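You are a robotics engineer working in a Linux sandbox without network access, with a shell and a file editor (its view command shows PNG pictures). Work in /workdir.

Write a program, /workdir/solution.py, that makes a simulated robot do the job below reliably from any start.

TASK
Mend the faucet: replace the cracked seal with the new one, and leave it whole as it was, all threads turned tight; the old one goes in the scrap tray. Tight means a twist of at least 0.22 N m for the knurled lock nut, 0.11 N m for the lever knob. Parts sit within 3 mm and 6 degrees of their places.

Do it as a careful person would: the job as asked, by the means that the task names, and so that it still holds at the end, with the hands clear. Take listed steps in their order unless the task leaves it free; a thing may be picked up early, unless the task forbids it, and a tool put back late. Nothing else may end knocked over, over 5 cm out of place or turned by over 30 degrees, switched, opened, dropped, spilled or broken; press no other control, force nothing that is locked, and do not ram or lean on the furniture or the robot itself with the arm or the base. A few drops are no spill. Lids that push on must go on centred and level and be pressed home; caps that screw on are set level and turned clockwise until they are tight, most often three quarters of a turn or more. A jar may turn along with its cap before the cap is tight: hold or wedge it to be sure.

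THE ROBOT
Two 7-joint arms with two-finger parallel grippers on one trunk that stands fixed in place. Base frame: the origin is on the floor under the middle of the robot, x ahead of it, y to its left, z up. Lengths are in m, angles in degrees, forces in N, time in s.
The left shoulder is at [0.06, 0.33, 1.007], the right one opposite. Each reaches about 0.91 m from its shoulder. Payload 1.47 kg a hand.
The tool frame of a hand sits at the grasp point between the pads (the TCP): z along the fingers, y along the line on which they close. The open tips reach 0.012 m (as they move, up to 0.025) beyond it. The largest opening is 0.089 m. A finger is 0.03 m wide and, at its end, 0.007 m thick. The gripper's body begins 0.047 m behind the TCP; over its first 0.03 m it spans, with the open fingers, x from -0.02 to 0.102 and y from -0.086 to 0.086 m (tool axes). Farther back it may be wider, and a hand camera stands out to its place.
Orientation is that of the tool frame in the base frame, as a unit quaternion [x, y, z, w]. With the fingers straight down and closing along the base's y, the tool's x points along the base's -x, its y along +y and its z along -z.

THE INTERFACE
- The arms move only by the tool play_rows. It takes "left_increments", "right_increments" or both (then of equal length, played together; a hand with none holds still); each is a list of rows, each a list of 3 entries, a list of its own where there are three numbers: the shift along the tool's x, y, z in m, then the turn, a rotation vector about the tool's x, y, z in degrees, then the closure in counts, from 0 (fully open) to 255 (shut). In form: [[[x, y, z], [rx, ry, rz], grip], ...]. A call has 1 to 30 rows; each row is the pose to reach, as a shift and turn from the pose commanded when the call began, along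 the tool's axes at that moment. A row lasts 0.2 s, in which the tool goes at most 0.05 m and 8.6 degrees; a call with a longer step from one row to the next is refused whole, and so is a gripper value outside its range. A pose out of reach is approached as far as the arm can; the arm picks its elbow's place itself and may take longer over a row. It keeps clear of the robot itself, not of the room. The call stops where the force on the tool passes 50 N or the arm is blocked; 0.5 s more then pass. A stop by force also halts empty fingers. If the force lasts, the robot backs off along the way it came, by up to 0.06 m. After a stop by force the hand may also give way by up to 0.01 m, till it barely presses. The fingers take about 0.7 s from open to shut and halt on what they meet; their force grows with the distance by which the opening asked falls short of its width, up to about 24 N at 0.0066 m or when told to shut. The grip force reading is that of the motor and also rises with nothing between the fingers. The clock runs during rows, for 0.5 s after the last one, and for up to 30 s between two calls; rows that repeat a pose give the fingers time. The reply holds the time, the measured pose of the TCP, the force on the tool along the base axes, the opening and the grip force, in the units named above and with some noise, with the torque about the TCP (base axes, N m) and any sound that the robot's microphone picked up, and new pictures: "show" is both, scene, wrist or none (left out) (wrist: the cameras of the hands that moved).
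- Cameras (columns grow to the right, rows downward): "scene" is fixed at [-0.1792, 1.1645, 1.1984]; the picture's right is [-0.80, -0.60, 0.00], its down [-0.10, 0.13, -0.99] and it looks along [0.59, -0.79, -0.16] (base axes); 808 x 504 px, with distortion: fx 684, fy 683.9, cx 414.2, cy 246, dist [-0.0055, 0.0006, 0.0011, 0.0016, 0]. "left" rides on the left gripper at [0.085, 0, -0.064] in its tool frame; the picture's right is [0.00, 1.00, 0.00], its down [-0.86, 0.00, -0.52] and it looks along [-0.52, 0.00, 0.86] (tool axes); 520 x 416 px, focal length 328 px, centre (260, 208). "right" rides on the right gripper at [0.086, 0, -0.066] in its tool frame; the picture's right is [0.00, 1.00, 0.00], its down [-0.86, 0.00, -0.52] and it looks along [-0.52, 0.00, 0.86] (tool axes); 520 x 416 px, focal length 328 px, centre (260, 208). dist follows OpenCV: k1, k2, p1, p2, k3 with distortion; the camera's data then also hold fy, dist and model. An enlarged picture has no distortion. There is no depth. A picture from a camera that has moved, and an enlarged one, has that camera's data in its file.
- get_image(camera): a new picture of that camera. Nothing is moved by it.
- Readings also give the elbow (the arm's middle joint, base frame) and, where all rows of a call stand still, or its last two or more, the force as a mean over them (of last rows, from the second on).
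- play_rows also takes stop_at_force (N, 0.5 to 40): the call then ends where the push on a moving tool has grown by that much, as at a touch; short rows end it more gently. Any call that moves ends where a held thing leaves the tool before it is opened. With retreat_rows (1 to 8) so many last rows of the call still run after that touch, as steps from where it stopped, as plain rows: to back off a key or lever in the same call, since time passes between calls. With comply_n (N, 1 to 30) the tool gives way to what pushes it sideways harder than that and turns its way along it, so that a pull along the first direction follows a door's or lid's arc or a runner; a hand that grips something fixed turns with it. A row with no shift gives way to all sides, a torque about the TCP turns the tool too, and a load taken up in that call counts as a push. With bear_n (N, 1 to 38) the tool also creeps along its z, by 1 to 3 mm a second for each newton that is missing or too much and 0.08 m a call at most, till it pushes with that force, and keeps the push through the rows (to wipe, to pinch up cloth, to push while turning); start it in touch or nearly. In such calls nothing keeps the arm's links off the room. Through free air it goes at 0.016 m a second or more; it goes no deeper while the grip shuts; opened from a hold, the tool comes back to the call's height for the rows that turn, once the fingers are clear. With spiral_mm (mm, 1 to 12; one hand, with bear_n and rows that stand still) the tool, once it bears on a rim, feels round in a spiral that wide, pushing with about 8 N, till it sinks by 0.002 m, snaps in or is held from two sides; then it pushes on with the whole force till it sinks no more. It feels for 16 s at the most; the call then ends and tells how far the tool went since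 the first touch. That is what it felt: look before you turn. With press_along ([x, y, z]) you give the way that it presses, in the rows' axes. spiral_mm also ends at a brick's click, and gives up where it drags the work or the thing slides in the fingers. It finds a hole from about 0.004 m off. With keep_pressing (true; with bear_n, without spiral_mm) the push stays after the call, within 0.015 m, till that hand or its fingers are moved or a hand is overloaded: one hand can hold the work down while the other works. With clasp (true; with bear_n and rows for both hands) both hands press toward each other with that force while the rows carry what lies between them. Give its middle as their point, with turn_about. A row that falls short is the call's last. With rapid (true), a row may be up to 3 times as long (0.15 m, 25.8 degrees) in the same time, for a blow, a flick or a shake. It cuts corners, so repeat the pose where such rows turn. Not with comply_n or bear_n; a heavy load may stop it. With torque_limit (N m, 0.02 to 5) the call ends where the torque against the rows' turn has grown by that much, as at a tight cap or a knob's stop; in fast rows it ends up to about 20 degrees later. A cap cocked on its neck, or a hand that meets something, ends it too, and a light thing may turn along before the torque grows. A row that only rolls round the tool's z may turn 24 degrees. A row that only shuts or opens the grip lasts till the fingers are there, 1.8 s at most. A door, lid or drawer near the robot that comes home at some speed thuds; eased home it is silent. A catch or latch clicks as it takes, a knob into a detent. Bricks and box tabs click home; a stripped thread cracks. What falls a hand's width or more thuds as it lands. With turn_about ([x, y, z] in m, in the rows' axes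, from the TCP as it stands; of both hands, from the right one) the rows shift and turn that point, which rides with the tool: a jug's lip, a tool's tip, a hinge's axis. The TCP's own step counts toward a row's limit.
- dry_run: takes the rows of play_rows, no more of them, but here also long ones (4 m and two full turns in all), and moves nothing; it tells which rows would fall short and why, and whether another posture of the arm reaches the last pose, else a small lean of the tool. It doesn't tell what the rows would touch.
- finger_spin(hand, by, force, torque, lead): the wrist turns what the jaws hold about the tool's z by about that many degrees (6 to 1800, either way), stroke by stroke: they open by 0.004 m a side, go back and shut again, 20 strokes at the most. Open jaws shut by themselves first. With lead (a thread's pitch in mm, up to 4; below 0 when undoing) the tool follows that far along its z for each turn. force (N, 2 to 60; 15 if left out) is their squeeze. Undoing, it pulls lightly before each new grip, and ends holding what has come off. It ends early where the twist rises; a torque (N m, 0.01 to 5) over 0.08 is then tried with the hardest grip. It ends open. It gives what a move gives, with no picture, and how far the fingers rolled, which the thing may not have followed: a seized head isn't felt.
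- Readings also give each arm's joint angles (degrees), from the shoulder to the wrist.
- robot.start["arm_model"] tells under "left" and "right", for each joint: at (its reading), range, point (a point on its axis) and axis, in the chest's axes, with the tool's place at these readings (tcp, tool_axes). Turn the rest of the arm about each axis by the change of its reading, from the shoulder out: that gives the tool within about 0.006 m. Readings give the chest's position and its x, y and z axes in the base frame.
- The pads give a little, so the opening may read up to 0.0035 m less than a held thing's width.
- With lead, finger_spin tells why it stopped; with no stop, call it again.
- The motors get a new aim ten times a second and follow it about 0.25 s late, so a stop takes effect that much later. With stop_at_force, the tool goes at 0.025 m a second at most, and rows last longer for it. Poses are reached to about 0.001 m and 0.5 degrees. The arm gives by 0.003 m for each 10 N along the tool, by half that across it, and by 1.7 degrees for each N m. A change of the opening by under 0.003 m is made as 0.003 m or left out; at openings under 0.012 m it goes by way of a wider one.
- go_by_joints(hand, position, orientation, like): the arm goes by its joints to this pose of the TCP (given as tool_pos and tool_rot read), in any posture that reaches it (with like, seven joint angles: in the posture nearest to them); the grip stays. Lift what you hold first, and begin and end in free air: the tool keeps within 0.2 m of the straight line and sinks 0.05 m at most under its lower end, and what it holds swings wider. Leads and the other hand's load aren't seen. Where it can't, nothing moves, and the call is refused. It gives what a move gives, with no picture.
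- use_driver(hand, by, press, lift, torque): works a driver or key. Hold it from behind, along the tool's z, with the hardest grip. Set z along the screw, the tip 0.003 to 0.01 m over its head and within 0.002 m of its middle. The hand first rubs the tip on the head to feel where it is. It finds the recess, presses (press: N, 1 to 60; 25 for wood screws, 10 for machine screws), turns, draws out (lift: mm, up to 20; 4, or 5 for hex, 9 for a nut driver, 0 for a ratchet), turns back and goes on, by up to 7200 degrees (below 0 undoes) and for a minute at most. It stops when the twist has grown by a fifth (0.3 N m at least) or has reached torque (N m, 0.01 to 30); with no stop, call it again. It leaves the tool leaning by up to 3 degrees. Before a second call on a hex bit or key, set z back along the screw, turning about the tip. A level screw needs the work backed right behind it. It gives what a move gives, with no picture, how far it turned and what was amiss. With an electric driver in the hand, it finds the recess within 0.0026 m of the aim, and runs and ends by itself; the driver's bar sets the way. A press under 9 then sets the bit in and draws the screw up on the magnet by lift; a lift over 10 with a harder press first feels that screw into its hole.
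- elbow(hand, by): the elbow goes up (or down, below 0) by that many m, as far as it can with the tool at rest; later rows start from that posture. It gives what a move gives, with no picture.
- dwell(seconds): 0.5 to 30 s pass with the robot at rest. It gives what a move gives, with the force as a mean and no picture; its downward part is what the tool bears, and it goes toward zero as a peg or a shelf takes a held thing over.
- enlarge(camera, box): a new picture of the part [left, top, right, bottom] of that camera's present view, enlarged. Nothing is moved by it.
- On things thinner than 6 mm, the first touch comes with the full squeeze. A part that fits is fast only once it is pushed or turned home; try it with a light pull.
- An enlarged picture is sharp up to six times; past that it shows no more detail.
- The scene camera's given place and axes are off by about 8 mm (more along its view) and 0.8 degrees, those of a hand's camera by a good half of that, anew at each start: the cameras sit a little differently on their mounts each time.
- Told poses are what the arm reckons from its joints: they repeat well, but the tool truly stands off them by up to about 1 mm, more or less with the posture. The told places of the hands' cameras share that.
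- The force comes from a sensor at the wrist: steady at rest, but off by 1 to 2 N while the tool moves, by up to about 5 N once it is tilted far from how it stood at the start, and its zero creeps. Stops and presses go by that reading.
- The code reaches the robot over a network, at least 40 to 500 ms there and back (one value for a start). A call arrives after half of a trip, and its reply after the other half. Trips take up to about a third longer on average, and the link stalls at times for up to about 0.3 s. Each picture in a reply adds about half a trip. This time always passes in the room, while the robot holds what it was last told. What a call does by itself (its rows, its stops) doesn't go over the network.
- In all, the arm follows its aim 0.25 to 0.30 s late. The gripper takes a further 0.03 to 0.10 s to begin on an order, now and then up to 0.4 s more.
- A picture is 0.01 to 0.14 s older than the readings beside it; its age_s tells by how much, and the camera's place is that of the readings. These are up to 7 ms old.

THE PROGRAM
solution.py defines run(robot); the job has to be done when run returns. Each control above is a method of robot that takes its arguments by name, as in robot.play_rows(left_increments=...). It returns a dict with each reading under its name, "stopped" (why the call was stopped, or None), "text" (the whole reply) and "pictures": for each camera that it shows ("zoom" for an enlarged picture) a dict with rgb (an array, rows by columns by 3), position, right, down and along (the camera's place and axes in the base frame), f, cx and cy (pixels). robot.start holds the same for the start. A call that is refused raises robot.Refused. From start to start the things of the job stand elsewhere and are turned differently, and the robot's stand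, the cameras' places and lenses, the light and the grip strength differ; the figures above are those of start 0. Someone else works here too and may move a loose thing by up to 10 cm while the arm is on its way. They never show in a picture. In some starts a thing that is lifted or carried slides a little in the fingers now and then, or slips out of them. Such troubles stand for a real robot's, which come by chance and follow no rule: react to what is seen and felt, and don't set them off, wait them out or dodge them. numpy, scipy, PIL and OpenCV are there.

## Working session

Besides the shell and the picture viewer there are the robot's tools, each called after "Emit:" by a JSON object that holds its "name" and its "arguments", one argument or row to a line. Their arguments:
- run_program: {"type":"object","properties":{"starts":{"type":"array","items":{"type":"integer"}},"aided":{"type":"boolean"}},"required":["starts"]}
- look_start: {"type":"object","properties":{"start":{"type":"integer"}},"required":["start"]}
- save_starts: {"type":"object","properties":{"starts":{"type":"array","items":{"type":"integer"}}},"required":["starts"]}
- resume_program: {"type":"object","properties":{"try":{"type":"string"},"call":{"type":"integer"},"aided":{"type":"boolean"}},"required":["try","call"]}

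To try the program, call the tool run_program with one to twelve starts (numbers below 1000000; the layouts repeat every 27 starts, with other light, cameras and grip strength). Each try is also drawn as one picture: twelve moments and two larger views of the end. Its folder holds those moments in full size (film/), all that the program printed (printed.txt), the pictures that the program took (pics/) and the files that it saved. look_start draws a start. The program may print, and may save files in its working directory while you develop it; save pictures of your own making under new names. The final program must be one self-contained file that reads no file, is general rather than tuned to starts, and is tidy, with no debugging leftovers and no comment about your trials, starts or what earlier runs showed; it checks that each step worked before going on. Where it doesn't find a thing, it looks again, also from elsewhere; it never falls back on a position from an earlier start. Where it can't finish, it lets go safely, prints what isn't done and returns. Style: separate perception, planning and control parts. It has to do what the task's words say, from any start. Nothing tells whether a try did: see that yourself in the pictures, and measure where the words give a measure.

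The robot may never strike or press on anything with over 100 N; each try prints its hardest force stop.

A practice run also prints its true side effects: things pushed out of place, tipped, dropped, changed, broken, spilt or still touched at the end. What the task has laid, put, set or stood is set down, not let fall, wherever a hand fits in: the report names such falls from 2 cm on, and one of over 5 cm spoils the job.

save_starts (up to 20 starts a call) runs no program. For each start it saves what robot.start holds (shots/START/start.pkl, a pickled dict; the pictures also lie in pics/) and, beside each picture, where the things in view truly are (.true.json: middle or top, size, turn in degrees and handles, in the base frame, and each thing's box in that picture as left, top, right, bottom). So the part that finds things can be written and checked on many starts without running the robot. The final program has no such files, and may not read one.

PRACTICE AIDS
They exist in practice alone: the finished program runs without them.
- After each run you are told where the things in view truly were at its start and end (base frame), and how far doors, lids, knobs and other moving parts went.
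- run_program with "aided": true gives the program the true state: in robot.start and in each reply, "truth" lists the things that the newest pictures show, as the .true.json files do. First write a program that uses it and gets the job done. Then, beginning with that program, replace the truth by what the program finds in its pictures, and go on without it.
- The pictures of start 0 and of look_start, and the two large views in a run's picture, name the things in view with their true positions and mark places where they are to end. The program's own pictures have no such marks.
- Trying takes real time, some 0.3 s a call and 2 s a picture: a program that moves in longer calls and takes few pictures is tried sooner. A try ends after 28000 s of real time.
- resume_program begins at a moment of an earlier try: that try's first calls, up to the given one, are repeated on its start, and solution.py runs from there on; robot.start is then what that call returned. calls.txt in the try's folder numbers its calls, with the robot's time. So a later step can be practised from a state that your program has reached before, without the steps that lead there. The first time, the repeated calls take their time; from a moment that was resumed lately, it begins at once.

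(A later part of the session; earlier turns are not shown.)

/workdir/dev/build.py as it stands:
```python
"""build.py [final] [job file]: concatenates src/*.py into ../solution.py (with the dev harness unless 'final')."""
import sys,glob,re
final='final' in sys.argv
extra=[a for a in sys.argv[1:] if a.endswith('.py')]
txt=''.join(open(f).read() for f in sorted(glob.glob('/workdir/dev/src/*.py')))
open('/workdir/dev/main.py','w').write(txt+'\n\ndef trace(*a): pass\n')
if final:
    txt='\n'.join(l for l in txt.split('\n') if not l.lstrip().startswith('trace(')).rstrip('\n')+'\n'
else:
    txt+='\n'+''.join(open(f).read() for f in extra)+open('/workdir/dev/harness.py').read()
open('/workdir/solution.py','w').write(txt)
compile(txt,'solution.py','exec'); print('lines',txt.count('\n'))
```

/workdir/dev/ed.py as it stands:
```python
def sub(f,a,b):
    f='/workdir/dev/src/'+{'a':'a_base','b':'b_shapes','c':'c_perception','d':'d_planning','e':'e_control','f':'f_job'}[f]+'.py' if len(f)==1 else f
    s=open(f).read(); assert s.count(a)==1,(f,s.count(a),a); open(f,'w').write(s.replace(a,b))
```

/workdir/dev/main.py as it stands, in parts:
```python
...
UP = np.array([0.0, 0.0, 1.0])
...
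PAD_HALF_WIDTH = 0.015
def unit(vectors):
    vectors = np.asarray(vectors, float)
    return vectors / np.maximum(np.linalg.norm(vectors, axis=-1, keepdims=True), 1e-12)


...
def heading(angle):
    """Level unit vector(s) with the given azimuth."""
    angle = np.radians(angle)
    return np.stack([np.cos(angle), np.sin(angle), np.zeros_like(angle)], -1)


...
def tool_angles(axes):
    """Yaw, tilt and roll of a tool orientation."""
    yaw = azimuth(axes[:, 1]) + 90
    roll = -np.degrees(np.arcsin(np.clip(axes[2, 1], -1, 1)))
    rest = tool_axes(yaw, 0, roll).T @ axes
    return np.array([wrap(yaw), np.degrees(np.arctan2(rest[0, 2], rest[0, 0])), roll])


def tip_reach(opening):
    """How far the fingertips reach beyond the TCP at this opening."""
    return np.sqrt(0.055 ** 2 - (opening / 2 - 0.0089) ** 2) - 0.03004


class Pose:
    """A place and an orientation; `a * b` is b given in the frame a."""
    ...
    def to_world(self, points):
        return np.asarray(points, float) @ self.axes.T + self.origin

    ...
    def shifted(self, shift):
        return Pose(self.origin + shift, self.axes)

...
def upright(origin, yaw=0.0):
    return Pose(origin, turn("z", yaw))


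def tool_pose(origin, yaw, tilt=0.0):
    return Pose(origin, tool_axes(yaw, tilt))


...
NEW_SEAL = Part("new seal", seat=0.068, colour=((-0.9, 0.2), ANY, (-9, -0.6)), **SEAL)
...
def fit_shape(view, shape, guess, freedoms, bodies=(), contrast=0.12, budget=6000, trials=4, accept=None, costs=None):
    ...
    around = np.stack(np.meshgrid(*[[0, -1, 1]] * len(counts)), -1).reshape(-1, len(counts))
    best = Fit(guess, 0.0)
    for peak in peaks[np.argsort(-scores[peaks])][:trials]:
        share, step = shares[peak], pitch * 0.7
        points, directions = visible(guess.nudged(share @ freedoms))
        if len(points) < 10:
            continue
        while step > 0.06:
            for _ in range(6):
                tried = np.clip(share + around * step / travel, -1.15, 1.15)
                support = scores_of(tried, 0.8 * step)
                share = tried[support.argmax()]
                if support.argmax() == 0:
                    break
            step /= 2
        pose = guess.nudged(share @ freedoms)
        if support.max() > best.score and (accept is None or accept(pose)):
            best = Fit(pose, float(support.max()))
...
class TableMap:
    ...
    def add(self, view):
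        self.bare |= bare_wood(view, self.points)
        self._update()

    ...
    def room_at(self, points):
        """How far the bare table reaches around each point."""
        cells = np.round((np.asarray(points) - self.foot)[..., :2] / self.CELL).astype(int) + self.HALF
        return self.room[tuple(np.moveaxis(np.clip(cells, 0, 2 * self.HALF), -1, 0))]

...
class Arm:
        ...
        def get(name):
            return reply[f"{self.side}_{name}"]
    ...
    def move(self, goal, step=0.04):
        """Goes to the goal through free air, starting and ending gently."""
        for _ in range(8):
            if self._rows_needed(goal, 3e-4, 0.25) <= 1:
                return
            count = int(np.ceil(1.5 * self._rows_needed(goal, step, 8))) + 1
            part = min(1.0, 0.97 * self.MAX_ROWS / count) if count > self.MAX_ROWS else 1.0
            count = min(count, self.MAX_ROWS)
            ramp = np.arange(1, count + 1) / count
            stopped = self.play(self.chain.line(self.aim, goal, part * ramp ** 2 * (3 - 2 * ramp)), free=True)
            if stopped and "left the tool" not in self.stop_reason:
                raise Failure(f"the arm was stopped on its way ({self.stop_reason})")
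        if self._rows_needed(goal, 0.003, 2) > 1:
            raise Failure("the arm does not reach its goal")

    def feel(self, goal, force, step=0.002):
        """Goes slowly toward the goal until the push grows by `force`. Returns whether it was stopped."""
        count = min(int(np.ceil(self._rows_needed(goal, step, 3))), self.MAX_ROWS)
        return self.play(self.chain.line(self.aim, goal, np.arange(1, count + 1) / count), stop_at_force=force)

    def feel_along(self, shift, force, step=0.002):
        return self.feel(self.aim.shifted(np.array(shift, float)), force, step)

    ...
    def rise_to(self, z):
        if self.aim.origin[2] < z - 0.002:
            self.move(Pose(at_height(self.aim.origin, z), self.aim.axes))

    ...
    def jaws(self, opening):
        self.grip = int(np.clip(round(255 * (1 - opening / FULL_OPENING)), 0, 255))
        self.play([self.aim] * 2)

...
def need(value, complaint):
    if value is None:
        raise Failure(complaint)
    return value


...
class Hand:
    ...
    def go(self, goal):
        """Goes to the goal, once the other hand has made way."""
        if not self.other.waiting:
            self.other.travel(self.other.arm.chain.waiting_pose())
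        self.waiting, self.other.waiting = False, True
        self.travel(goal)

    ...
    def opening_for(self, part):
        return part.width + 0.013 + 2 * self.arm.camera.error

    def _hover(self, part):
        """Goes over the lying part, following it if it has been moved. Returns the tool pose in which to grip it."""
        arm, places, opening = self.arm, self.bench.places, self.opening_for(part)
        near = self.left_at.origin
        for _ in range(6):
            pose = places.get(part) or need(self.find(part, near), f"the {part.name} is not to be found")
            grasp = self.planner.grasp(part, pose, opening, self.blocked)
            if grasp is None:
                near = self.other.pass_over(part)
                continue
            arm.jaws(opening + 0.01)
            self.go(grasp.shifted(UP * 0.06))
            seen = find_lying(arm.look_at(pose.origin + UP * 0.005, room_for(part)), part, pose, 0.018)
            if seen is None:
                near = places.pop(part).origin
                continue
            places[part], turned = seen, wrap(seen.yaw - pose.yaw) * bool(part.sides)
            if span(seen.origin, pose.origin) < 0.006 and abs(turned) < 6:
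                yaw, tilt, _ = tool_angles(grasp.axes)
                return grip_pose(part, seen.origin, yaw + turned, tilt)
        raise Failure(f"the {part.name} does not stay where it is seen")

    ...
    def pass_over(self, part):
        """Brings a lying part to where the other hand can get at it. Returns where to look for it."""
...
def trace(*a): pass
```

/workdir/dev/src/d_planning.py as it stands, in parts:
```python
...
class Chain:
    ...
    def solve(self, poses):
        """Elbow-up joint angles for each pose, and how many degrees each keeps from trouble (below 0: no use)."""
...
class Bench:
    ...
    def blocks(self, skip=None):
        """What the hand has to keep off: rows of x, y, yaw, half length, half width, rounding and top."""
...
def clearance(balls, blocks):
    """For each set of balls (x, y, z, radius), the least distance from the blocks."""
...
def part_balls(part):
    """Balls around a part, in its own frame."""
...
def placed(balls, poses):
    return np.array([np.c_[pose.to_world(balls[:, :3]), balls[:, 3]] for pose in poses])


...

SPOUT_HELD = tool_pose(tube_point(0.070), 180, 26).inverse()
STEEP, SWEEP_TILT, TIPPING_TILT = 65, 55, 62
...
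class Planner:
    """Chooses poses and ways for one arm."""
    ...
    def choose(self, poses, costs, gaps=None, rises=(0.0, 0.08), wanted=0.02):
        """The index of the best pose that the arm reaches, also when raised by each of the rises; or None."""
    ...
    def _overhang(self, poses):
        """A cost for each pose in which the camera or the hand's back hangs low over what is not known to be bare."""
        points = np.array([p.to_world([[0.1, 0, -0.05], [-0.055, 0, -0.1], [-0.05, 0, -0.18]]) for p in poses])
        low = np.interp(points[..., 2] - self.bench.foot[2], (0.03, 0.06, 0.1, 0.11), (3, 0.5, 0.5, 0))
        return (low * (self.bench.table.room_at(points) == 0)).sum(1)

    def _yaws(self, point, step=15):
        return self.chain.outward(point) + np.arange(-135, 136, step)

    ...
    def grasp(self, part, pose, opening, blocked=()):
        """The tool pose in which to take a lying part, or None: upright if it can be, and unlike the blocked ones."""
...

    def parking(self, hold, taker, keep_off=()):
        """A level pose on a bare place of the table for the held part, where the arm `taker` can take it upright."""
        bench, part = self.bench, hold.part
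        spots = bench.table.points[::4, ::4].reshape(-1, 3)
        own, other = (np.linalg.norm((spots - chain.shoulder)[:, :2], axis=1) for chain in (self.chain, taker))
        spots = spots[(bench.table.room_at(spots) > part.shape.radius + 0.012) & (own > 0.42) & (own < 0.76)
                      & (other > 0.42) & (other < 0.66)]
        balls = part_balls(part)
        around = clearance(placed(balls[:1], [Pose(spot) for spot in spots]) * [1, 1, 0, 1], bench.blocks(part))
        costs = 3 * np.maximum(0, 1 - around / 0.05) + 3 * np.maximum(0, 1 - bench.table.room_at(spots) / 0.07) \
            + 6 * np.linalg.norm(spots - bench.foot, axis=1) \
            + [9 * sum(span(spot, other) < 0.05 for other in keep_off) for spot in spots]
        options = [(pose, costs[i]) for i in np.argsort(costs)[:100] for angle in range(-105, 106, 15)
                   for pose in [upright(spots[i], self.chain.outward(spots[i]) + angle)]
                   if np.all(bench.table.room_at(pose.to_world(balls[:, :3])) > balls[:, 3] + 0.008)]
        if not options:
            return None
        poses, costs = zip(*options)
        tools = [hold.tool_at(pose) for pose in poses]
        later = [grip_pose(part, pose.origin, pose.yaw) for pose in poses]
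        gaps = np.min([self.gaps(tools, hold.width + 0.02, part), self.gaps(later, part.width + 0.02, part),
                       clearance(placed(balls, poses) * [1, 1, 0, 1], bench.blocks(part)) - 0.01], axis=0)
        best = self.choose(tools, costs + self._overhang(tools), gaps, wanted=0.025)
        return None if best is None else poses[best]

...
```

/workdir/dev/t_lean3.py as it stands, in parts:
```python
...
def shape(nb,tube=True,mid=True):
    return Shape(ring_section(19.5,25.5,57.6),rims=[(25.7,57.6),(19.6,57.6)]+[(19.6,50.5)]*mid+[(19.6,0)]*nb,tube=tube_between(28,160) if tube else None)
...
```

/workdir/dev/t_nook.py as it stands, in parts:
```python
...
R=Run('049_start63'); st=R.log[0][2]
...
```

```bash
cd /workdir/dev; python3 - <<'E'
from ed import sub
sub('d', '''    def parking(self, hold, taker, keep_off=()):
''', '''    def drag(self, part, opening):
        """Where the shut fingertips go down on a hemmed-in part, and a shift that draws it into the open; or None."""
        bench, pose = self.bench, self.bench.places[part]
        shifts = np.array([length * heading(angle) for length in (0.035, 0.06) for angle in range(0, 360, 15)])
        room = np.array([clearance(placed(part_balls(part), [pose.shifted(share * shift) for shift in shifts])
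                                   * [1, 1, 0, 1], bench.blocks(part)) for share in (0, 0.2, 0.5, 1)])
        bare = bench.table.room_at(pose.origin + shifts + part.shape.radius * unit(shifts)) > 0.01
        order = [i for i in np.argsort(-room.sum(0)) if bare[i] and room[:, i].min() > min(room[0, i], 0) - 0.001]
        touches, costs = zip(*[(poke_pose(pose.origin + UP * 0.002, yaw, tilt), abs(tilt) / 30)
                               for yaw in self._yaws(pose.origin) for tilt in (0, 25, -25, 35, 45, 55)])
        for shift in shifts[order[:10]]:
            halfway, ends = ([touch.shifted(share * shift) for touch in touches] for share in (0.5, 1))
            gaps = np.min([self.gaps(poses, 0, part) for poses in (touches, halfway, ends)], axis=0)
            overhang = self._overhang(touches) + self._overhang(ends)
            best = self.choose(touches, np.where(self.chain.solve(ends)[1] > 0, costs + overhang, np.inf), gaps)
            if best is not None and self.grasp(part, pose.shifted(shift), opening):
                return touches[best], shift
        return None

    def parking(self, hold, taker, keep_off=()):
''')
sub('d', '''SPOUT_HELD = tool_pose(''', '''def poke_pose(point, yaw, tilt):
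    """The tool pose in which the shut fingertips stand in a ring that lies around the point."""
    corner = point - 0.00018 * tilt * heading(yaw)
    return tool_pose(corner, yaw, tilt) * Pose([PAD_HALF_WIDTH * np.sign(tilt), 0, -tip_reach(0)])


SPOUT_HELD = tool_pose(''')
sub('f', '''    def _hover(self, part):
''', '''    def _draw_out(self, part):
        """Draws a hemmed-in part into the open, by its hole or its top. Returns whether there is a way to do so."""
        arm, places = self.arm, self.bench.places
        if (plan := self.planner.drag(part, self.opening_for(part))) is None:
            return False
        touch, shift = plan
        arm.jaws(0)
        self.go(touch.shifted(UP * 0.07))
        arm.move(touch.shifted(UP * (part.shape.height + 0.012)))
        arm.feel(touch, 3)
        trace('poke', (arm.pose.origin - touch.origin) * 1000, tool_angles(touch.axes), shift, arm.stop_reason[:20], arm.force)
        arm.feel_along(shift, 7, 0.003)
        trace('drawn', (arm.pose.origin - touch.origin) * 1000, arm.stop_reason[:20], arm.force)
        places[part] = places[part].shifted((arm.pose.origin - touch.origin) * [1, 1, 0])
        arm.rise_to(touch.origin[2] + 0.07)
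        return True

    def _hover(self, part):
''')
sub('f', '''        for _ in range(6):
            pose = places.get(part) or need(''', '''        for _ in range(8):
            pose = places.get(part) or need(''')
sub('f', '''                near = self.other.pass_over(part)
                continue
''', '''                near = pose.origin if self._draw_out(part) else self.other.pass_over(part)
                continue
''')
E
python3 build.py; time OMP_NUM_THREADS=1 python3 t_nook.py "new seal" "lever knob" | cut -c1-115
```

```text
lines 2388
new seal
 0.11 # # # # d t t t t t t t t t t t t t t t t t t t t   |  # # # # . . . . . . . . . . . . . . . . t t t t t 
 0.10 # # # # # # # # # # t t d t t # # # # # # t t t t   |  # # # # # # # # # # . . d . . # # # # # # t t t t 
 0.09 # # # # # # # # # # # d d X # # # # # # # # t t t   |  # # # # # # # # # # # d d d # # # # # # # # t t t 
 0.08 # # # # # # # # # # # # X # # # # # # # # # t t t   |  # # # # # # # # # # # # d # # # # # # # # # . t t 
 0.07 # # # # # # # # # # # # X # # # # # # # # # t t t   |  # # # # # # # # # # # # X # # # # # # # # # . . . 
 0.06 # # # # # # # # # # # # X # # # # # # # # # t t t   |  # # # # # # # # # # # # X # # # # # # # # # . . . 
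 0.05 # # # # # # # # # # # # # # # # # # # # # # . . t   |  # # # # # # # # # # # # # # # # # # # # # # . . . 
 0.04 # # # # # # # # # # # # # # # # # # # # # # . . .   |  # # # # # # # # # # # # # # # # # # # # # # . . . 
 0.03 . . . # # # # # # # # # # # # # # # # # # # . . .   |  t t . # # # # # # # # # # # # # # # # # # # . . . 
 0.02 t t . # # # # # # # # # # # # # # # # # # # d . .   |  t t . # # # # # # # # # # # # # # # # # # # . . . 
 0.01 . . t # # # # # # # # # # # # # # # # # # # d . .   |  . . . # # # # # # # # # # # # # # # # # # # . . . 
 0.00 . . t # # # # # # # # # # # # # # # # # # # d . .   |  . . . # # # # # # # # # # # # # # # # # # # . . . 
-0.01 . . t # # # # # # # # # # # # # # # # # # # d . .   |  . . . # # # # # # # # # # # # # # # # # # # . . . 
-0.02 . . t # # # # # # # # # # # # # # # # # # # d . .   |  . . t # # # # # # # # # # # # # # # # # # # . . . 
-0.03 . . . # # # # # # # # # # # # # # # # # # # . . .   |  . . . # # # # # # # # # # # # # # # # # # # . . . 
-0.04 . . . # # # # # # # # # # # # # # # # # # # . . .   |  . . . # # # # # # # # # # # # # # # # # # # . . . 
-0.05 . . . # # # # # # # # # # # # # # # # # # # . . .   |  . . . # # # # # # # # # # # # # # # # # # # . . . 
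-0.06 . . . # # # # # # # # # X # # # # # # # # # . . .   |  . . . # # # # # # # # # X # # # # # # # # # . . . 
-0.07 . . . # # # # # # # # # d # # # # # # # # # . . .   |  . . . # # # # # # # # # d # # # # # # # # # . . . 
-0.08 . . . # # # # # # # # # d # # # # # # # # # . . .   |  . . . # # # # # # # # # d # # # # # # # # # . . . 
-0.09 . . . # # # # # # # # t d d # # # # # # # # . . .   |  . . . # # # # # # # # t d t # # # # # # # # . . . 
-0.10 . . . . # # # # # # . . d t t # # # # # # . . . .   |  . . . . # # # # # # . . . . . # # # # # # . . . . 
-0.11 . . . . . . . . . . . . . . . . . . . . . . . . .   |  . . . . . . . . . . . . . . . . . . . . . . . . . 
lever knob
 0.11 # # t t t t t t t t t t t t t t t t t t t t t t t   |  # # t . . . . . . . . . . . . . . . . . t t t t t 
 0.10 # # t . . . t t t t t t t t t t t t t t t t t t t   |  # # t . . . . . . . . . . . . . . . . . . t t t t 
 0.09 # # t . . # # # # # X d d X X # # # # # t t t t t   |  # # t . . # # # # # . . . . . # # # # # . . t t t 
 0.08 # # t . # # # # # # X X X X X # # # # # # t t t t   |  # # t . # # # # # # X d d d d # # # # # # . . t t 
 0.07 # # . . # # # # # # X X X X X # # # # # # t t t t   |  # # . . # # # # # # X X X d d # # # # # # . . . t 
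 0.06 # # . t # # # # # # X X X X X # # # # # # d t t t   |  # # . d # # # # # # X X X X X # # # # # # d . . . 
 0.05 # # . d # # # # # # # # # # # # # # # # # d . . t   |  # # . d # # # # # # # # # # # # # # # # # d . . . 
 0.04 . t . d # # # # # # # # # # # # # # # # # d . . .   |  . . . d # # # # # # # # # # # # # # # # # d . . . 
 0.03 . . . d # # # # # # # # # # # # # # # # # d . . .   |  . . . d # # # # # # # # # # # # # # # # # d . . . 
 0.02 . . t d # # # # # # # # # # # # # # # # # d d . .   |  . . . d # # # # # # # # # # # # # # # # # d . . . 
 0.01 . . t d # # # # # # # # # # # # # # # # # d d . .   |  . . . d # # # # # # # # # # # # # # # # # d . . . 
 0.00 . . t d # # # # # # # # # # # # # # # # # d d . .   |  . . . d # # # # # # # # # # # # # # # # # d . . . 
-0.01 . . t d # # # # # # # # # # # # # # # # # d t . .   |  . . . d # # # # # # # # # # # # # # # # # d . . . 
-0.02 . . t d # # # # # # # # # # # # # # # # # d t . .   |  . . . d # # # # # # # # # # # # # # # # # d . . . 
-0.03 . . t d # # # # # # # # # # # # # # # # # d t . .   |  . . . d # # # # # # # # # # # # # # # # # d . . . 
-0.04 . . . t # # # # # # # # # # # # # # # # # d . . .   |  . . . d # # # # # # # # # # # # # # # # # d . . . 
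-0.05 . . . t # # # # # # # # # # # # # # # # # d . . .   |  . . . t # # # # # # # # # # # # # # # # # d . . . 
-0.06 . . . t # # # # # # X X X X X # # # # # # t . . .   |  . . . t # # # # # # X X X X X # # # # # # t . . . 
-0.07 . . . . # # # # # # d d d d d # # # # # # . . . .   |  . . . t # # # # # # d d d d d # # # # # # . . . . 
-0.08 . . . . # # # # # # d d t d d # # # # # # . . . .   |  . . . t # # # # # # d d t d d # # # # # # . . . . 
-0.09 . . . . . # # # # # t t t t t # # # # # . . . . .   |  . . . . t # # # # # . t . t t # # # # # . . . . . 
-0.10 . . . . . . . . . . . . . . . . . . . . . . . . .   |  . . . . . . . . . . . . . . . . . . . . . . . . . 
-0.11 . . . . . . . . . . . . . . . . . . . . . . . . .   |  . . . . . . . . . . . . . . . . . . . . . . . . . 
real	0m44.536s
user	1m21.716s
sys	0m0.937s
```

```bash
cd /workdir/dev; python3 - <<'E'
from ed import sub
sub('d', '''    """The tool pose in which the shut fingertips stand in a ring that lies around the point."""
    corner = point - 0.00018 * tilt * heading(yaw)
    return tool_pose(corner, yaw, tilt) * Pose([PAD_HALF_WIDTH * np.sign(tilt), 0, -tip_reach(0)])
''', '''    """The tool pose in which the shut fingertips, or their lowest corner, stand in a ring around the point."""
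    corner = PAD_HALF_WIDTH * np.sign(tilt) * (abs(tilt) > 15)
    return tool_pose(point - 0.00018 * tilt * heading(yaw), yaw, tilt) * Pose([corner, 0, -tip_reach(0)])
''')
sub('d','''poke_pose(pose.origin + UP * 0.002, yaw, tilt)''','''poke_pose(pose.origin + UP * 0.003, yaw, tilt)''')
sub('d','''for tilt in (0, 25, -25, 35, 45, 55)])''','''for tilt in (0, -7, 25, -25, 35, 45, 55)])''')
E
python3 build.py; time OMP_NUM_THREADS=1 python3 t_nook.py "new seal" "knurled lock nut" | cut -c1-115 | grep "[Xd]"; cat harness.py | head -70; cat exp2.py
```

```text
lines 2388
 0.11 # # # # d t t t t t t t t t t t t t t t t t t t t   |  # # # # . . . . . . . . . . . . . . . . t t t t t 
 0.10 # # # # # # # # # # t t d t t # # # # # # t t t t   |  # # # # # # # # # # . . d . . # # # # # # t t t t 
 0.09 # # # # # # # # # # # d d d # # # # # # # # t t t   |  # # # # # # # # # # # d d d # # # # # # # # t t t 
 0.08 # # # # # # # # # # # # X # # # # # # # # # t t t   |  # # # # # # # # # # # # d # # # # # # # # # . t t 
 0.07 # # # # # # # # # # # # X # # # # # # # # # t t t   |  # # # # # # # # # # # # X # # # # # # # # # . . . 
 0.06 # # # # # # # # # # # # X # # # # # # # # # t t t   |  # # # # # # # # # # # # X # # # # # # # # # . . . 
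 0.02 t t . # # # # # # # # # # # # # # # # # # # d . .   |  t t . # # # # # # # # # # # # # # # # # # # . . . 
 0.01 . . t # # # # # # # # # # # # # # # # # # # d . .   |  . . . # # # # # # # # # # # # # # # # # # # . . . 
 0.00 . . t # # # # # # # # # # # # # # # # # # # d . .   |  . . . # # # # # # # # # # # # # # # # # # # . . . 
-0.01 . . t # # # # # # # # # # # # # # # # # # # d . .   |  . . . # # # # # # # # # # # # # # # # # # # . . . 
-0.02 . . t # # # # # # # # # # # # # # # # # # # d . .   |  . . t # # # # # # # # # # # # # # # # # # # . . . 
-0.06 . . . # # # # # # # # # X # # # # # # # # # . . .   |  . . . # # # # # # # # # X # # # # # # # # # . . . 
-0.07 . . . # # # # # # # # # d # # # # # # # # # . . .   |  . . . # # # # # # # # # d # # # # # # # # # . . . 
-0.08 . . . # # # # # # # # # d # # # # # # # # # . . .   |  . . . # # # # # # # # # d # # # # # # # # # . . . 
-0.09 . . . # # # # # # # # t d d # # # # # # # # . . .   |  . . . # # # # # # # # t d t # # # # # # # # . . . 
-0.10 . . . . # # # # # # . . d t t # # # # # # . . . .   |  . . . . # # # # # # . . . . . # # # # # # . . . . 
knurled lock nut
 0.11 # # # # d t t t t t t t t t t t t t t t t t t t t   |  # # # # . . . . . . . . . . . . . . . . t t t t t 
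 0.10 # # # # # # # # # # t t d t t # # # # # # t t t t   |  # # # # # # # # # # . . d . . # # # # # # t t t t 
 0.09 # # # # # # # # # # # d d d # # # # # # # # t t t   |  # # # # # # # # # # # d d d # # # # # # # # t t t 
 0.08 # # # # # # # # # # # # X # # # # # # # # # t t t   |  # # # # # # # # # # # # d # # # # # # # # # . t t 
 0.07 # # # # # # # # # # # # X # # # # # # # # # t t t   |  # # # # # # # # # # # # X # # # # # # # # # . . . 
 0.06 # # # # # # # # # # # # X # # # # # # # # # t t t   |  # # # # # # # # # # # # X # # # # # # # # # . . . 
 0.02 t t . # # # # # # # # # # # # # # # # # # # d . .   |  t . . # # # # # # # # # # # # # # # # # # # . . . 
 0.01 . . t # # # # # # # # # # # # # # # # # # # d . .   |  . . . # # # # # # # # # # # # # # # # # # # . . . 
 0.00 . . t # # # # # # # # # # # # # # # # # # # d . .   |  . . . # # # # # # # # # # # # # # # # # # # . . . 
-0.01 . . t # # # # # # # # # # # # # # # # # # # d . .   |  . . . # # # # # # # # # # # # # # # # # # # . . . 
-0.02 . . t # # # # # # # # # # # # # # # # # # # d . .   |  . . t # # # # # # # # # # # # # # # # # # # . . . 
-0.06 . . . # # # # # # # # # X # # # # # # # # # . . .   |  . . . # # # # # # # # # X # # # # # # # # # . . . 
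-0.07 . . . # # # # # # # # # d # # # # # # # # # . . .   |  . . . # # # # # # # # # d # # # # # # # # # . . . 
-0.08 . . . # # # # # # # # # d # # # # # # # # # . . .   |  . . . # # # # # # # # # d # # # # # # # # # . . . 
-0.09 . . . # # # # # # # # t d d # # # # # # # # . . .   |  . . . # # # # # # # # t d t # # # # # # # # . . . 
-0.10 . . . . # # # # # # . . d t t # # # # # # . . . .   |  . . . . # # # # # # . . . . . # # # # # # . . . . 

# ---------------- dev harness ----------------
import pickle as _pickle, traceback as _tb, time as _time
np.set_printoptions(precision=4,suppress=True,linewidth=200,legacy='1.25')
_S={'n':0,'t':0,'seen':{},'log':[],'extra':{}}
def _fmt(x):
    if isinstance(x,Pose): return f'<{x.origin.round(4)} yaw {x.yaw:.1f} lean {x.lean:.1f}>'
    if isinstance(x,(float,np.floating)): return f'{x:.4g}'
    return str(x)
_F=open('trace.txt','w',buffering=1)
def _p(*a): print(*a,file=_F)
def _save():
    b,a=_R[0].bench,_R[0].arm
    _S['extra'][_S['n']]=_pickle.dumps(dict(step=_S['step'],side=a.side,grip=a.grip,mount=(a.camera.mount.origin,a.camera.mount.axes),wood=a.camera.wood,foot=b.foot,bare=b.table.bare,
        yaws=(b.yaw,b.lever_yaw,b.spout_yaw),peg=b.peg,tray=b.tray and (b.tray.origin,b.tray.axes),places={k.name:(v.origin,v.axes) for k,v in b.places.items()}))
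    _pickle.dump(_S,open('log.pkl','wb'))
_R=[]; _steps=Repair.steps
def _st(s): _R[:]=[s]; return _steps(s)
Repair.steps=_st
def trace(*a):
    if a[0] is None: return
    if a[0]=='=====': _S['step']=a[1]; _save()
    _p(f"[{_S['n']} {_S['t']:.0f}s]",*[_fmt(x) for x in a])
class _Rec:
    def __init__(s,r): s._r=r; s.start=r.start; s.Refused=r.Refused; s._note('start',{},r.start)
    def _note(s,name,k,r):
        _S['t']=r.get('t',_S['t'])
        _S['log'].append((name,k,{a:({c:{x:y for x,y in p.items() if x!='rgb'} for c,p in b.items()} if a=='pictures' else b) for a,b in r.items() if a!='text' or name=='finger_spin'}))
        for t in r.get('truth') or []:
            if t['name']=='scrap tray' and 'top' in t or not any(w in t['name'] for w in ('seal','spout','glide','dome','lever','nut','tray','leaflet')): continue
            v=np.array([*t.get('centre',t.get('top')),t.get('yaw',0)/1000*(t['name'] in('swivel spout','faucet lever')),t.get('tilt',0)/1000]); o=_S['seen'].get(t['name'])
            if r.get('pictures') and (o is None or np.abs(v-o).max()>.0005):
                _S['seen'][t['name']]=v; _p(f"      TRUE {t['name']} {v[:3]} yaw {t.get('yaw')} tilt {t.get('tilt')}")
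        if r.get('stopped') and 'changed by as much' not in r['stopped'] and 'touch' not in r['stopped']: _p(f"      STOP[{_S['n']}] {r['stopped'][:150]}")
        if 'heard' in r.get('text',''): _p('      SOUND',[l for l in r['text'].split('\n') if 'heard' in l])
    def __getattr__(s,name):
        f=getattr(s._r,name)
        def call(**k):
            r=f(**k); _S['n']+=1; s._note(name,k,r); return r
        return call
_run=run
def run(robot):
    t0=_time.time()
    try: _run(_Rec(robot))
    except Exception: print(_tb.format_exc()[-700:]); _p(_tb.format_exc())
    _pickle.dump(_S,open('log.pkl','wb')); print('calls',_S['n'],'pics',sum(bool(l[2].get('pictures')) for l in _S['log']),'sim',_S['t'],'real',round(_time.time()-t0),'cpu',round(_time.process_time()))
# experiment: make the working arm believe that the tray and the new seal are beyond it
_ot,_gr=Planner.over_tray,Planner.grasp
def _over_tray(s,hold): return None if s.chain.shoulder[1]>0 else _ot(s,hold)
_once=[]
def _grasp(s,part,pose,*a):
    if s.chain.shoulder[1]>0 and part is NEW_SEAL and not _once and pose.origin[1]<.06:
        _once.append(1); trace('#### relay new seal'); return None
    return _gr(s,part,pose,*a)
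Planner.over_tray,Planner.grasp=_over_tray,_grasp
_steps0=Repair.steps
def _cut(s):
    trace('wood',s.arm.camera.wood,s.hand.other.arm.camera.wood)
    return _steps0(s)[:8]
Repair.steps=_cut
real	0m29.632s
user	0m53.741s
sys	0m0.979s
```

```bash
cd /workdir/dev; cat > t_nook2.py <<'E'
from t_nook import *
b=bench((.67,.16,.74),-90); P=Planner(CH['left'],R.cam,b)
for y in (.072,.08):
  pose=Pose(upright(b.foot,-90).to_world([0,y,0])); b.places={NEW_SEAL:pose}
  for tilt in (0,-4,-7,-25):
    t=[poke_pose(pose.origin+UP*.003,yaw,tilt) for yaw in (-30,-15,0,15)]
    e=[p.shifted([.035,0,0]) for p in t]
    print(y,tilt,(P.gaps(t,0,NEW_SEAL)*1000).round(1),P.chain.solve(t)[1].round(),P.chain.solve(e)[1].round(),P.chain.solve([p.shifted(UP*.08) for p in t])[1].round())
for x in (.77,.785,.8,.82): print(x,(g:=P.grasp(NEW_SEAL,Pose([x,.16,.74]),.064)) and tool_angles(g.axes))
E
python3 t_nook2.py
```

```text
0.072 0 [ -8.8 -10.2  -8.8 -10.2] [24. 24. 24. 24.] [-99. -99. -99. -99.] [19. 19. 19. 19.]
0.072 -4 [-5.5 -3.2 -0.3 -3.2] [5. 3. 4. 7.] [-99. -99. -99. -99.] [-99. -99. -99. -99.]
0.072 -7 [-2.6  0.1  3.   0.1] [-99. -99. -99. -99.] [-99. -99. -99. -99.] [-99. -99. -99. -99.]
0.072 -25 [-4. -4. -4. -4.] [-99. -99. -99. -99.] [-99. -99. -99. -99.] [-99. -99. -99. -99.]
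0.08 0 [-1.8 -2.3 -1.1 -2.3] [18. 18. 18. 18.] [-99. -99. -99. -99.] [12. 12. 12. 12.]
0.08 -4 [2.1 4.6 7.6 4.6] [-99. -99. -99. -99.] [-99. -99. -99. -99.] [-99. -99. -99. -99.]
0.08 -7 [ 5.1  7.9 11.   7.9] [-99. -99. -99. -99.] [-99. -99. -99. -99.] [-99. -99. -99. -99.]
0.08 -25 [4.  3.2 3.6 3.2] [-99. -99. -99. -99.] [-99. -99. -99. -99.] [-99. -99. -99. -99.]
0.77 None
0.785 [ 1.796  8.    -0.   ]
0.8 [-57.9454  16.      -0.    ]
0.82 [-57.6158  25.      -0.    ]
```

```bash
cd /workdir/dev; cat > exp3.py <<'E'
# experiment: draw every part once before it is taken (not on layout 24)
_gr=Planner.grasp; _once=set()
def _grasp(s,part,pose,*a):
    if len(a)==2 and s.bench.foot[1]<.33 and part not in _once:
        _once.add(part)
        if s.drag(part,a[0]): trace('#### forced drag',part.name); return None
    return _gr(s,part,pose,*a)
Planner.grasp=_grasp
E
python3 build.py exp3.py; ls ../runs | sed 's/.*start//' | sort -n | uniq | tr '\n' ' '
```

```text
lines 2396
0 1 2 3 4 5 6 7 8 9 10 11 12 13 14 15 16 17 18 19 20 21 22 23 24 25 27 28 29 30 31 32 33 34 35 36 37 38 39 40 54 55 56 57 58 59 60 61 62 63 64 65 66 67 81 82 83 84 85 86 87 88 89 90 91 92 93 94 108 109 110 111 112 113 114 115 116 121 135 136 137 138 139 140 141 142 143 144 145 146 147 148 164 165 169 174 191 
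```

Emit:
{"name": "run_program", "arguments": {
  "starts": [24,51,78,42,45,43],
  "aided": true
}}

```text
start 24: the program ran to its end; ended at 1553 s after 793 calls; force stops 0; side effects: none; picture: runs/055_start24/film.png
truly, at the start (base frame, m): new seal middle [0.589, 0.321, 0.744], turned 175.0 degrees; swivel spout middle [0.568, 0.41, 0.868], turned -25.0 degrees; blue top seal middle [0.644, 0.375, 0.871], turned -45.0 degrees; glide ring middle [0.644, 0.375, 0.88], turned -45.0 degrees; dome cover middle [0.644, 0.375, 0.905], turned -45.0 degrees; faucet lever middle [0.666, 0.352, 0.923], turned -45.0 degrees; knurled lock nut middle [0.644, 0.375, 0.891], turned -45.0 degrees; lever knob middle [0.644, 0.375, 0.943], turned -45.0 degrees; cracked seal middle [0.644, 0.375, 0.812], turned -45.0 degrees; scrap tray top [0.696, 0.218, 0.743], turned -64.0 degrees
truly, at the end (base frame, m): new seal middle [0.643, 0.374, 0.812], turned 9.0 degrees; swivel spout middle [0.569, 0.411, 0.868], turned -26.0 degrees; blue top seal middle [0.644, 0.374, 0.871], turned -47.0 degrees; glide ring middle [0.644, 0.374, 0.88], turned -61.0 degrees; dome cover middle [0.644, 0.375, 0.905], turned 92.0 degrees; faucet lever middle [0.666, 0.353, 0.923], turned -45.0 degrees; knurled lock nut middle [0.644, 0.375, 0.891], turned -7.0 degrees; lever knob middle [0.644, 0.375, 0.943], turned 72.0 degrees; cracked seal middle [0.688, 0.21, 0.748], turned -57.0 degrees; scrap tray top [0.696, 0.218, 0.743], turned -64.0 degrees; scrap tray middle [0.696, 0.218, 0.754], turned -64.0 degrees; faucet leaflet middle [0.962, 0.434, 0.873], turned -42.0 degrees
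The faucet is mended.
calls 793 pics 79 sim 1552.7 real 1454 cpu 31

start 51: the program ran to its end; ended at 1468 s after 772 calls; force stops 0; side effects: none; picture: runs/055_start51/film.png
truly, at the start (base frame, m): new seal middle [0.589, 0.321, 0.744], turned 175.0 degrees; swivel spout middle [0.568, 0.41, 0.868], turned -25.0 degrees; blue top seal middle [0.644, 0.375, 0.871], turned -45.0 degrees; glide ring middle [0.644, 0.375, 0.88], turned -45.0 degrees; dome cover middle [0.644, 0.375, 0.905], turned -45.0 degrees; faucet lever middle [0.666, 0.352, 0.923], turned -45.0 degrees; knurled lock nut middle [0.644, 0.375, 0.891], turned -45.0 degrees; lever knob middle [0.644, 0.375, 0.943], turned -45.0 degrees; cracked seal middle [0.644, 0.375, 0.812], turned -45.0 degrees; scrap tray top [0.696, 0.218, 0.743], turned -64.0 degrees
truly, at the end (base frame, m): new seal middle [0.643, 0.375, 0.812], turned 12.0 degrees; swivel spout middle [0.568, 0.41, 0.868], turned -25.0 degrees; blue top seal middle [0.644, 0.374, 0.871], turned -46.0 degrees; glide ring middle [0.644, 0.374, 0.88], turned -44.0 degrees; dome cover middle [0.644, 0.375, 0.905], turned -45.0 degrees; faucet lever middle [0.666, 0.352, 0.923], turned -45.0 degrees; knurled lock nut middle [0.644, 0.375, 0.891], turned 73.0 degrees; lever knob middle [0.644, 0.375, 0.943], turned -105.0 degrees; cracked seal middle [0.691, 0.21, 0.748], turned -65.0 degrees; scrap tray top [0.696, 0.218, 0.743], turned -64.0 degrees; scrap tray middle [0.696, 0.218, 0.754], turned -64.0 degrees; faucet leaflet middle [0.962, 0.434, 0.873], turned -42.0 degrees
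The faucet is mended.
calls 772 pics 73 sim 1468.0 real 1348 cpu 29

start 78: the program ran to its end; ended at 1594 s after 825 calls; force stops 0; side effects: none; picture: runs/055_start78/film.png
truly, at the start (base frame, m): new seal middle [0.589, 0.321, 0.744], turned 175.0 degrees; swivel spout middle [0.568, 0.41, 0.868], turned -25.0 degrees; blue top seal middle [0.644, 0.375, 0.871], turned -45.0 degrees; glide ring middle [0.644, 0.375, 0.88], turned -45.0 degrees; dome cover middle [0.644, 0.375, 0.905], turned -45.0 degrees; faucet lever middle [0.666, 0.352, 0.923], turned -45.0 degrees; knurled lock nut middle [0.644, 0.375, 0.891], turned -45.0 degrees; lever knob middle [0.644, 0.375, 0.943], turned -45.0 degrees; cracked seal middle [0.644, 0.375, 0.812], turned -45.0 degrees; scrap tray top [0.696, 0.218, 0.743], turned -64.0 degrees
truly, at the end (base frame, m): new seal middle [0.643, 0.375, 0.812], turned 20.0 degrees; swivel spout middle [0.568, 0.41, 0.868], turned -25.0 degrees; blue top seal middle [0.644, 0.374, 0.871], turned -43.0 degrees; glide ring middle [0.644, 0.374, 0.88], turned -40.0 degrees; dome cover middle [0.644, 0.374, 0.905], turned -45.0 degrees; faucet lever middle [0.666, 0.353, 0.923], turned -44.0 degrees; knurled lock nut middle [0.644, 0.375, 0.891], turned 63.0 degrees; lever knob middle [0.644, 0.375, 0.943], turned 71.0 degrees; cracked seal middle [0.691, 0.212, 0.748], turned -65.0 degrees; scrap tray top [0.696, 0.218, 0.743], turned -64.0 degrees; scrap tray middle [0.696, 0.218, 0.754], turned -64.0 degrees; faucet leaflet middle [0.962, 0.434, 0.873], turned -42.0 degrees
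The faucet is mended.
calls 825 pics 78 sim 1593.7 real 1448 cpu 31

start 42: the program ran to its end; ended at 2064 s after 917 calls; force stops 0; side effects: none; picture: runs/055_start42/film.png
truly, at the start (base frame, m): new seal middle [0.687, 0.191, 0.744], turned -164.0 degrees; swivel spout middle [0.568, 0.127, 0.868], turned -25.0 degrees; blue top seal middle [0.643, 0.092, 0.871], turned -45.0 degrees; glide ring middle [0.643, 0.092, 0.88], turned -45.0 degrees; dome cover middle [0.643, 0.092, 0.905], turned -45.0 degrees; faucet lever middle [0.666, 0.07, 0.923], turned -45.0 degrees; knurled lock nut middle [0.643, 0.092, 0.891], turned -45.0 degrees; lever knob middle [0.643, 0.092, 0.943], turned -45.0 degrees; cracked seal middle [0.643, 0.092, 0.812], turned -45.0 degrees; scrap tray top [0.827, -0.127, 0.743], turned -45.0 degrees
truly, at the end (base frame, m): new seal middle [0.643, 0.092, 0.812], turned -40.0 degrees; swivel spout middle [0.568, 0.128, 0.868], turned -26.0 degrees; blue top seal middle [0.644, 0.091, 0.871], turned -47.0 degrees; glide ring middle [0.644, 0.091, 0.88], turned -50.0 degrees; dome cover middle [0.644, 0.092, 0.905], turned -52.0 degrees; faucet lever middle [0.666, 0.07, 0.923], turned -44.0 degrees; knurled lock nut middle [0.643, 0.092, 0.891], turned 65.0 degrees; lever knob middle [0.643, 0.092, 0.943], turned -105.0 degrees; cracked seal middle [0.827, -0.126, 0.748], turned -38.0 degrees; scrap tray top [0.827, -0.128, 0.743], turned -45.0 degrees; faucet leaflet middle [0.918, 0.208, 0.873], turned -38.0 degrees
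The faucet is mended.
calls 917 pics 102 sim 2063.4 real 1875 cpu 59

start 45: the program ran to its end; ended at 1723 s after 863 calls; force stops 0; side effects: none; picture: runs/055_start45/film.png
truly, at the start (base frame, m): new seal middle [0.68, 0.013, 0.744], turned 153.0 degrees; swivel spout middle [0.641, 0.188, 0.868], turned -70.0 degrees; blue top seal middle [0.67, 0.11, 0.871], turned -90.0 degrees; glide ring middle [0.67, 0.11, 0.88], turned -90.0 degrees; dome cover middle [0.67, 0.11, 0.905], turned -90.0 degrees; faucet lever middle [0.67, 0.079, 0.923], turned -90.0 degrees; knurled lock nut middle [0.67, 0.11, 0.891], turned -90.0 degrees; lever knob middle [0.67, 0.11, 0.943], turned -90.0 degrees; cracked seal middle [0.67, 0.11, 0.812], turned -90.0 degrees; scrap tray top [0.678, -0.113, 0.743], turned 18.0 degrees
truly, at the end (base frame, m): new seal middle [0.67, 0.111, 0.812], turned -58.0 degrees; swivel spout middle [0.643, 0.189, 0.868], turned -71.0 degrees; blue top seal middle [0.67, 0.11, 0.871], turned -93.0 degrees; glide ring middle [0.67, 0.109, 0.88], turned -89.0 degrees; dome cover middle [0.67, 0.111, 0.905], turned -106.0 degrees; faucet lever middle [0.67, 0.079, 0.923], turned -90.0 degrees; knurled lock nut middle [0.67, 0.11, 0.891], turned 110.0 degrees; lever knob middle [0.67, 0.11, 0.943], turned 25.0 degrees; cracked seal middle [0.677, -0.104, 0.748], turned 161.0 degrees; scrap tray top [0.678, -0.113, 0.743], turned 18.0 degrees; scrap tray middle [0.678, -0.113, 0.754], turned 18.0 degrees; leg socket middle [0.51, -0.397, 0.762], turned 0.0 degrees; cabinet floor panel middle [0.605, -0.622, 0.749], turned -90.0 degrees
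The faucet is mended.
calls 863 pics 96 sim 1723.0 real 1579 cpu 48

start 43: the program ran to its end; ended at 1683 s after 818 calls; force stops 0; side effects: none; picture: runs/055_start43/film.png
truly, at the start (base frame, m): new seal middle [0.578, 0.068, 0.744], turned -108.0 degrees; swivel spout middle [0.568, 0.198, 0.868], turned -25.0 degrees; blue top seal middle [0.643, 0.163, 0.871], turned -45.0 degrees; glide ring middle [0.643, 0.163, 0.88], turned -45.0 degrees; dome cover middle [0.644, 0.162, 0.905], turned -45.0 degrees; faucet lever middle [0.666, 0.14, 0.923], turned -45.0 degrees; knurled lock nut middle [0.644, 0.162, 0.891], turned -45.0 degrees; lever knob middle [0.644, 0.162, 0.943], turned -45.0 degrees; cracked seal middle [0.644, 0.162, 0.812], turned -45.0 degrees; scrap tray top [0.827, -0.057, 0.743], turned -45.0 degrees
truly, at the end (base frame, m): new seal middle [0.643, 0.162, 0.812], turned -79.0 degrees; swivel spout middle [0.568, 0.198, 0.868], turned -26.0 degrees; blue top seal middle [0.643, 0.162, 0.871], turned -46.0 degrees; glide ring middle [0.644, 0.162, 0.88], turned -42.0 degrees; dome cover middle [0.643, 0.163, 0.905], turned -46.0 degrees; faucet lever middle [0.666, 0.14, 0.923], turned -46.0 degrees; knurled lock nut middle [0.644, 0.162, 0.891], turned 66.0 degrees; lever knob middle [0.644, 0.162, 0.943], turned 121.0 degrees; cracked seal middle [0.819, -0.053, 0.748], turned -94.0 degrees; scrap tray top [0.827, -0.057, 0.743], turned -45.0 degrees; faucet leaflet middle [0.909, 0.214, 0.873], turned -45.0 degrees; scrap tray middle [0.827, -0.057, 0.754], turned -45.0 degrees
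The faucet is mended.
calls 818 pics 89 sim 1682.4 real 1563 cpu 46
```

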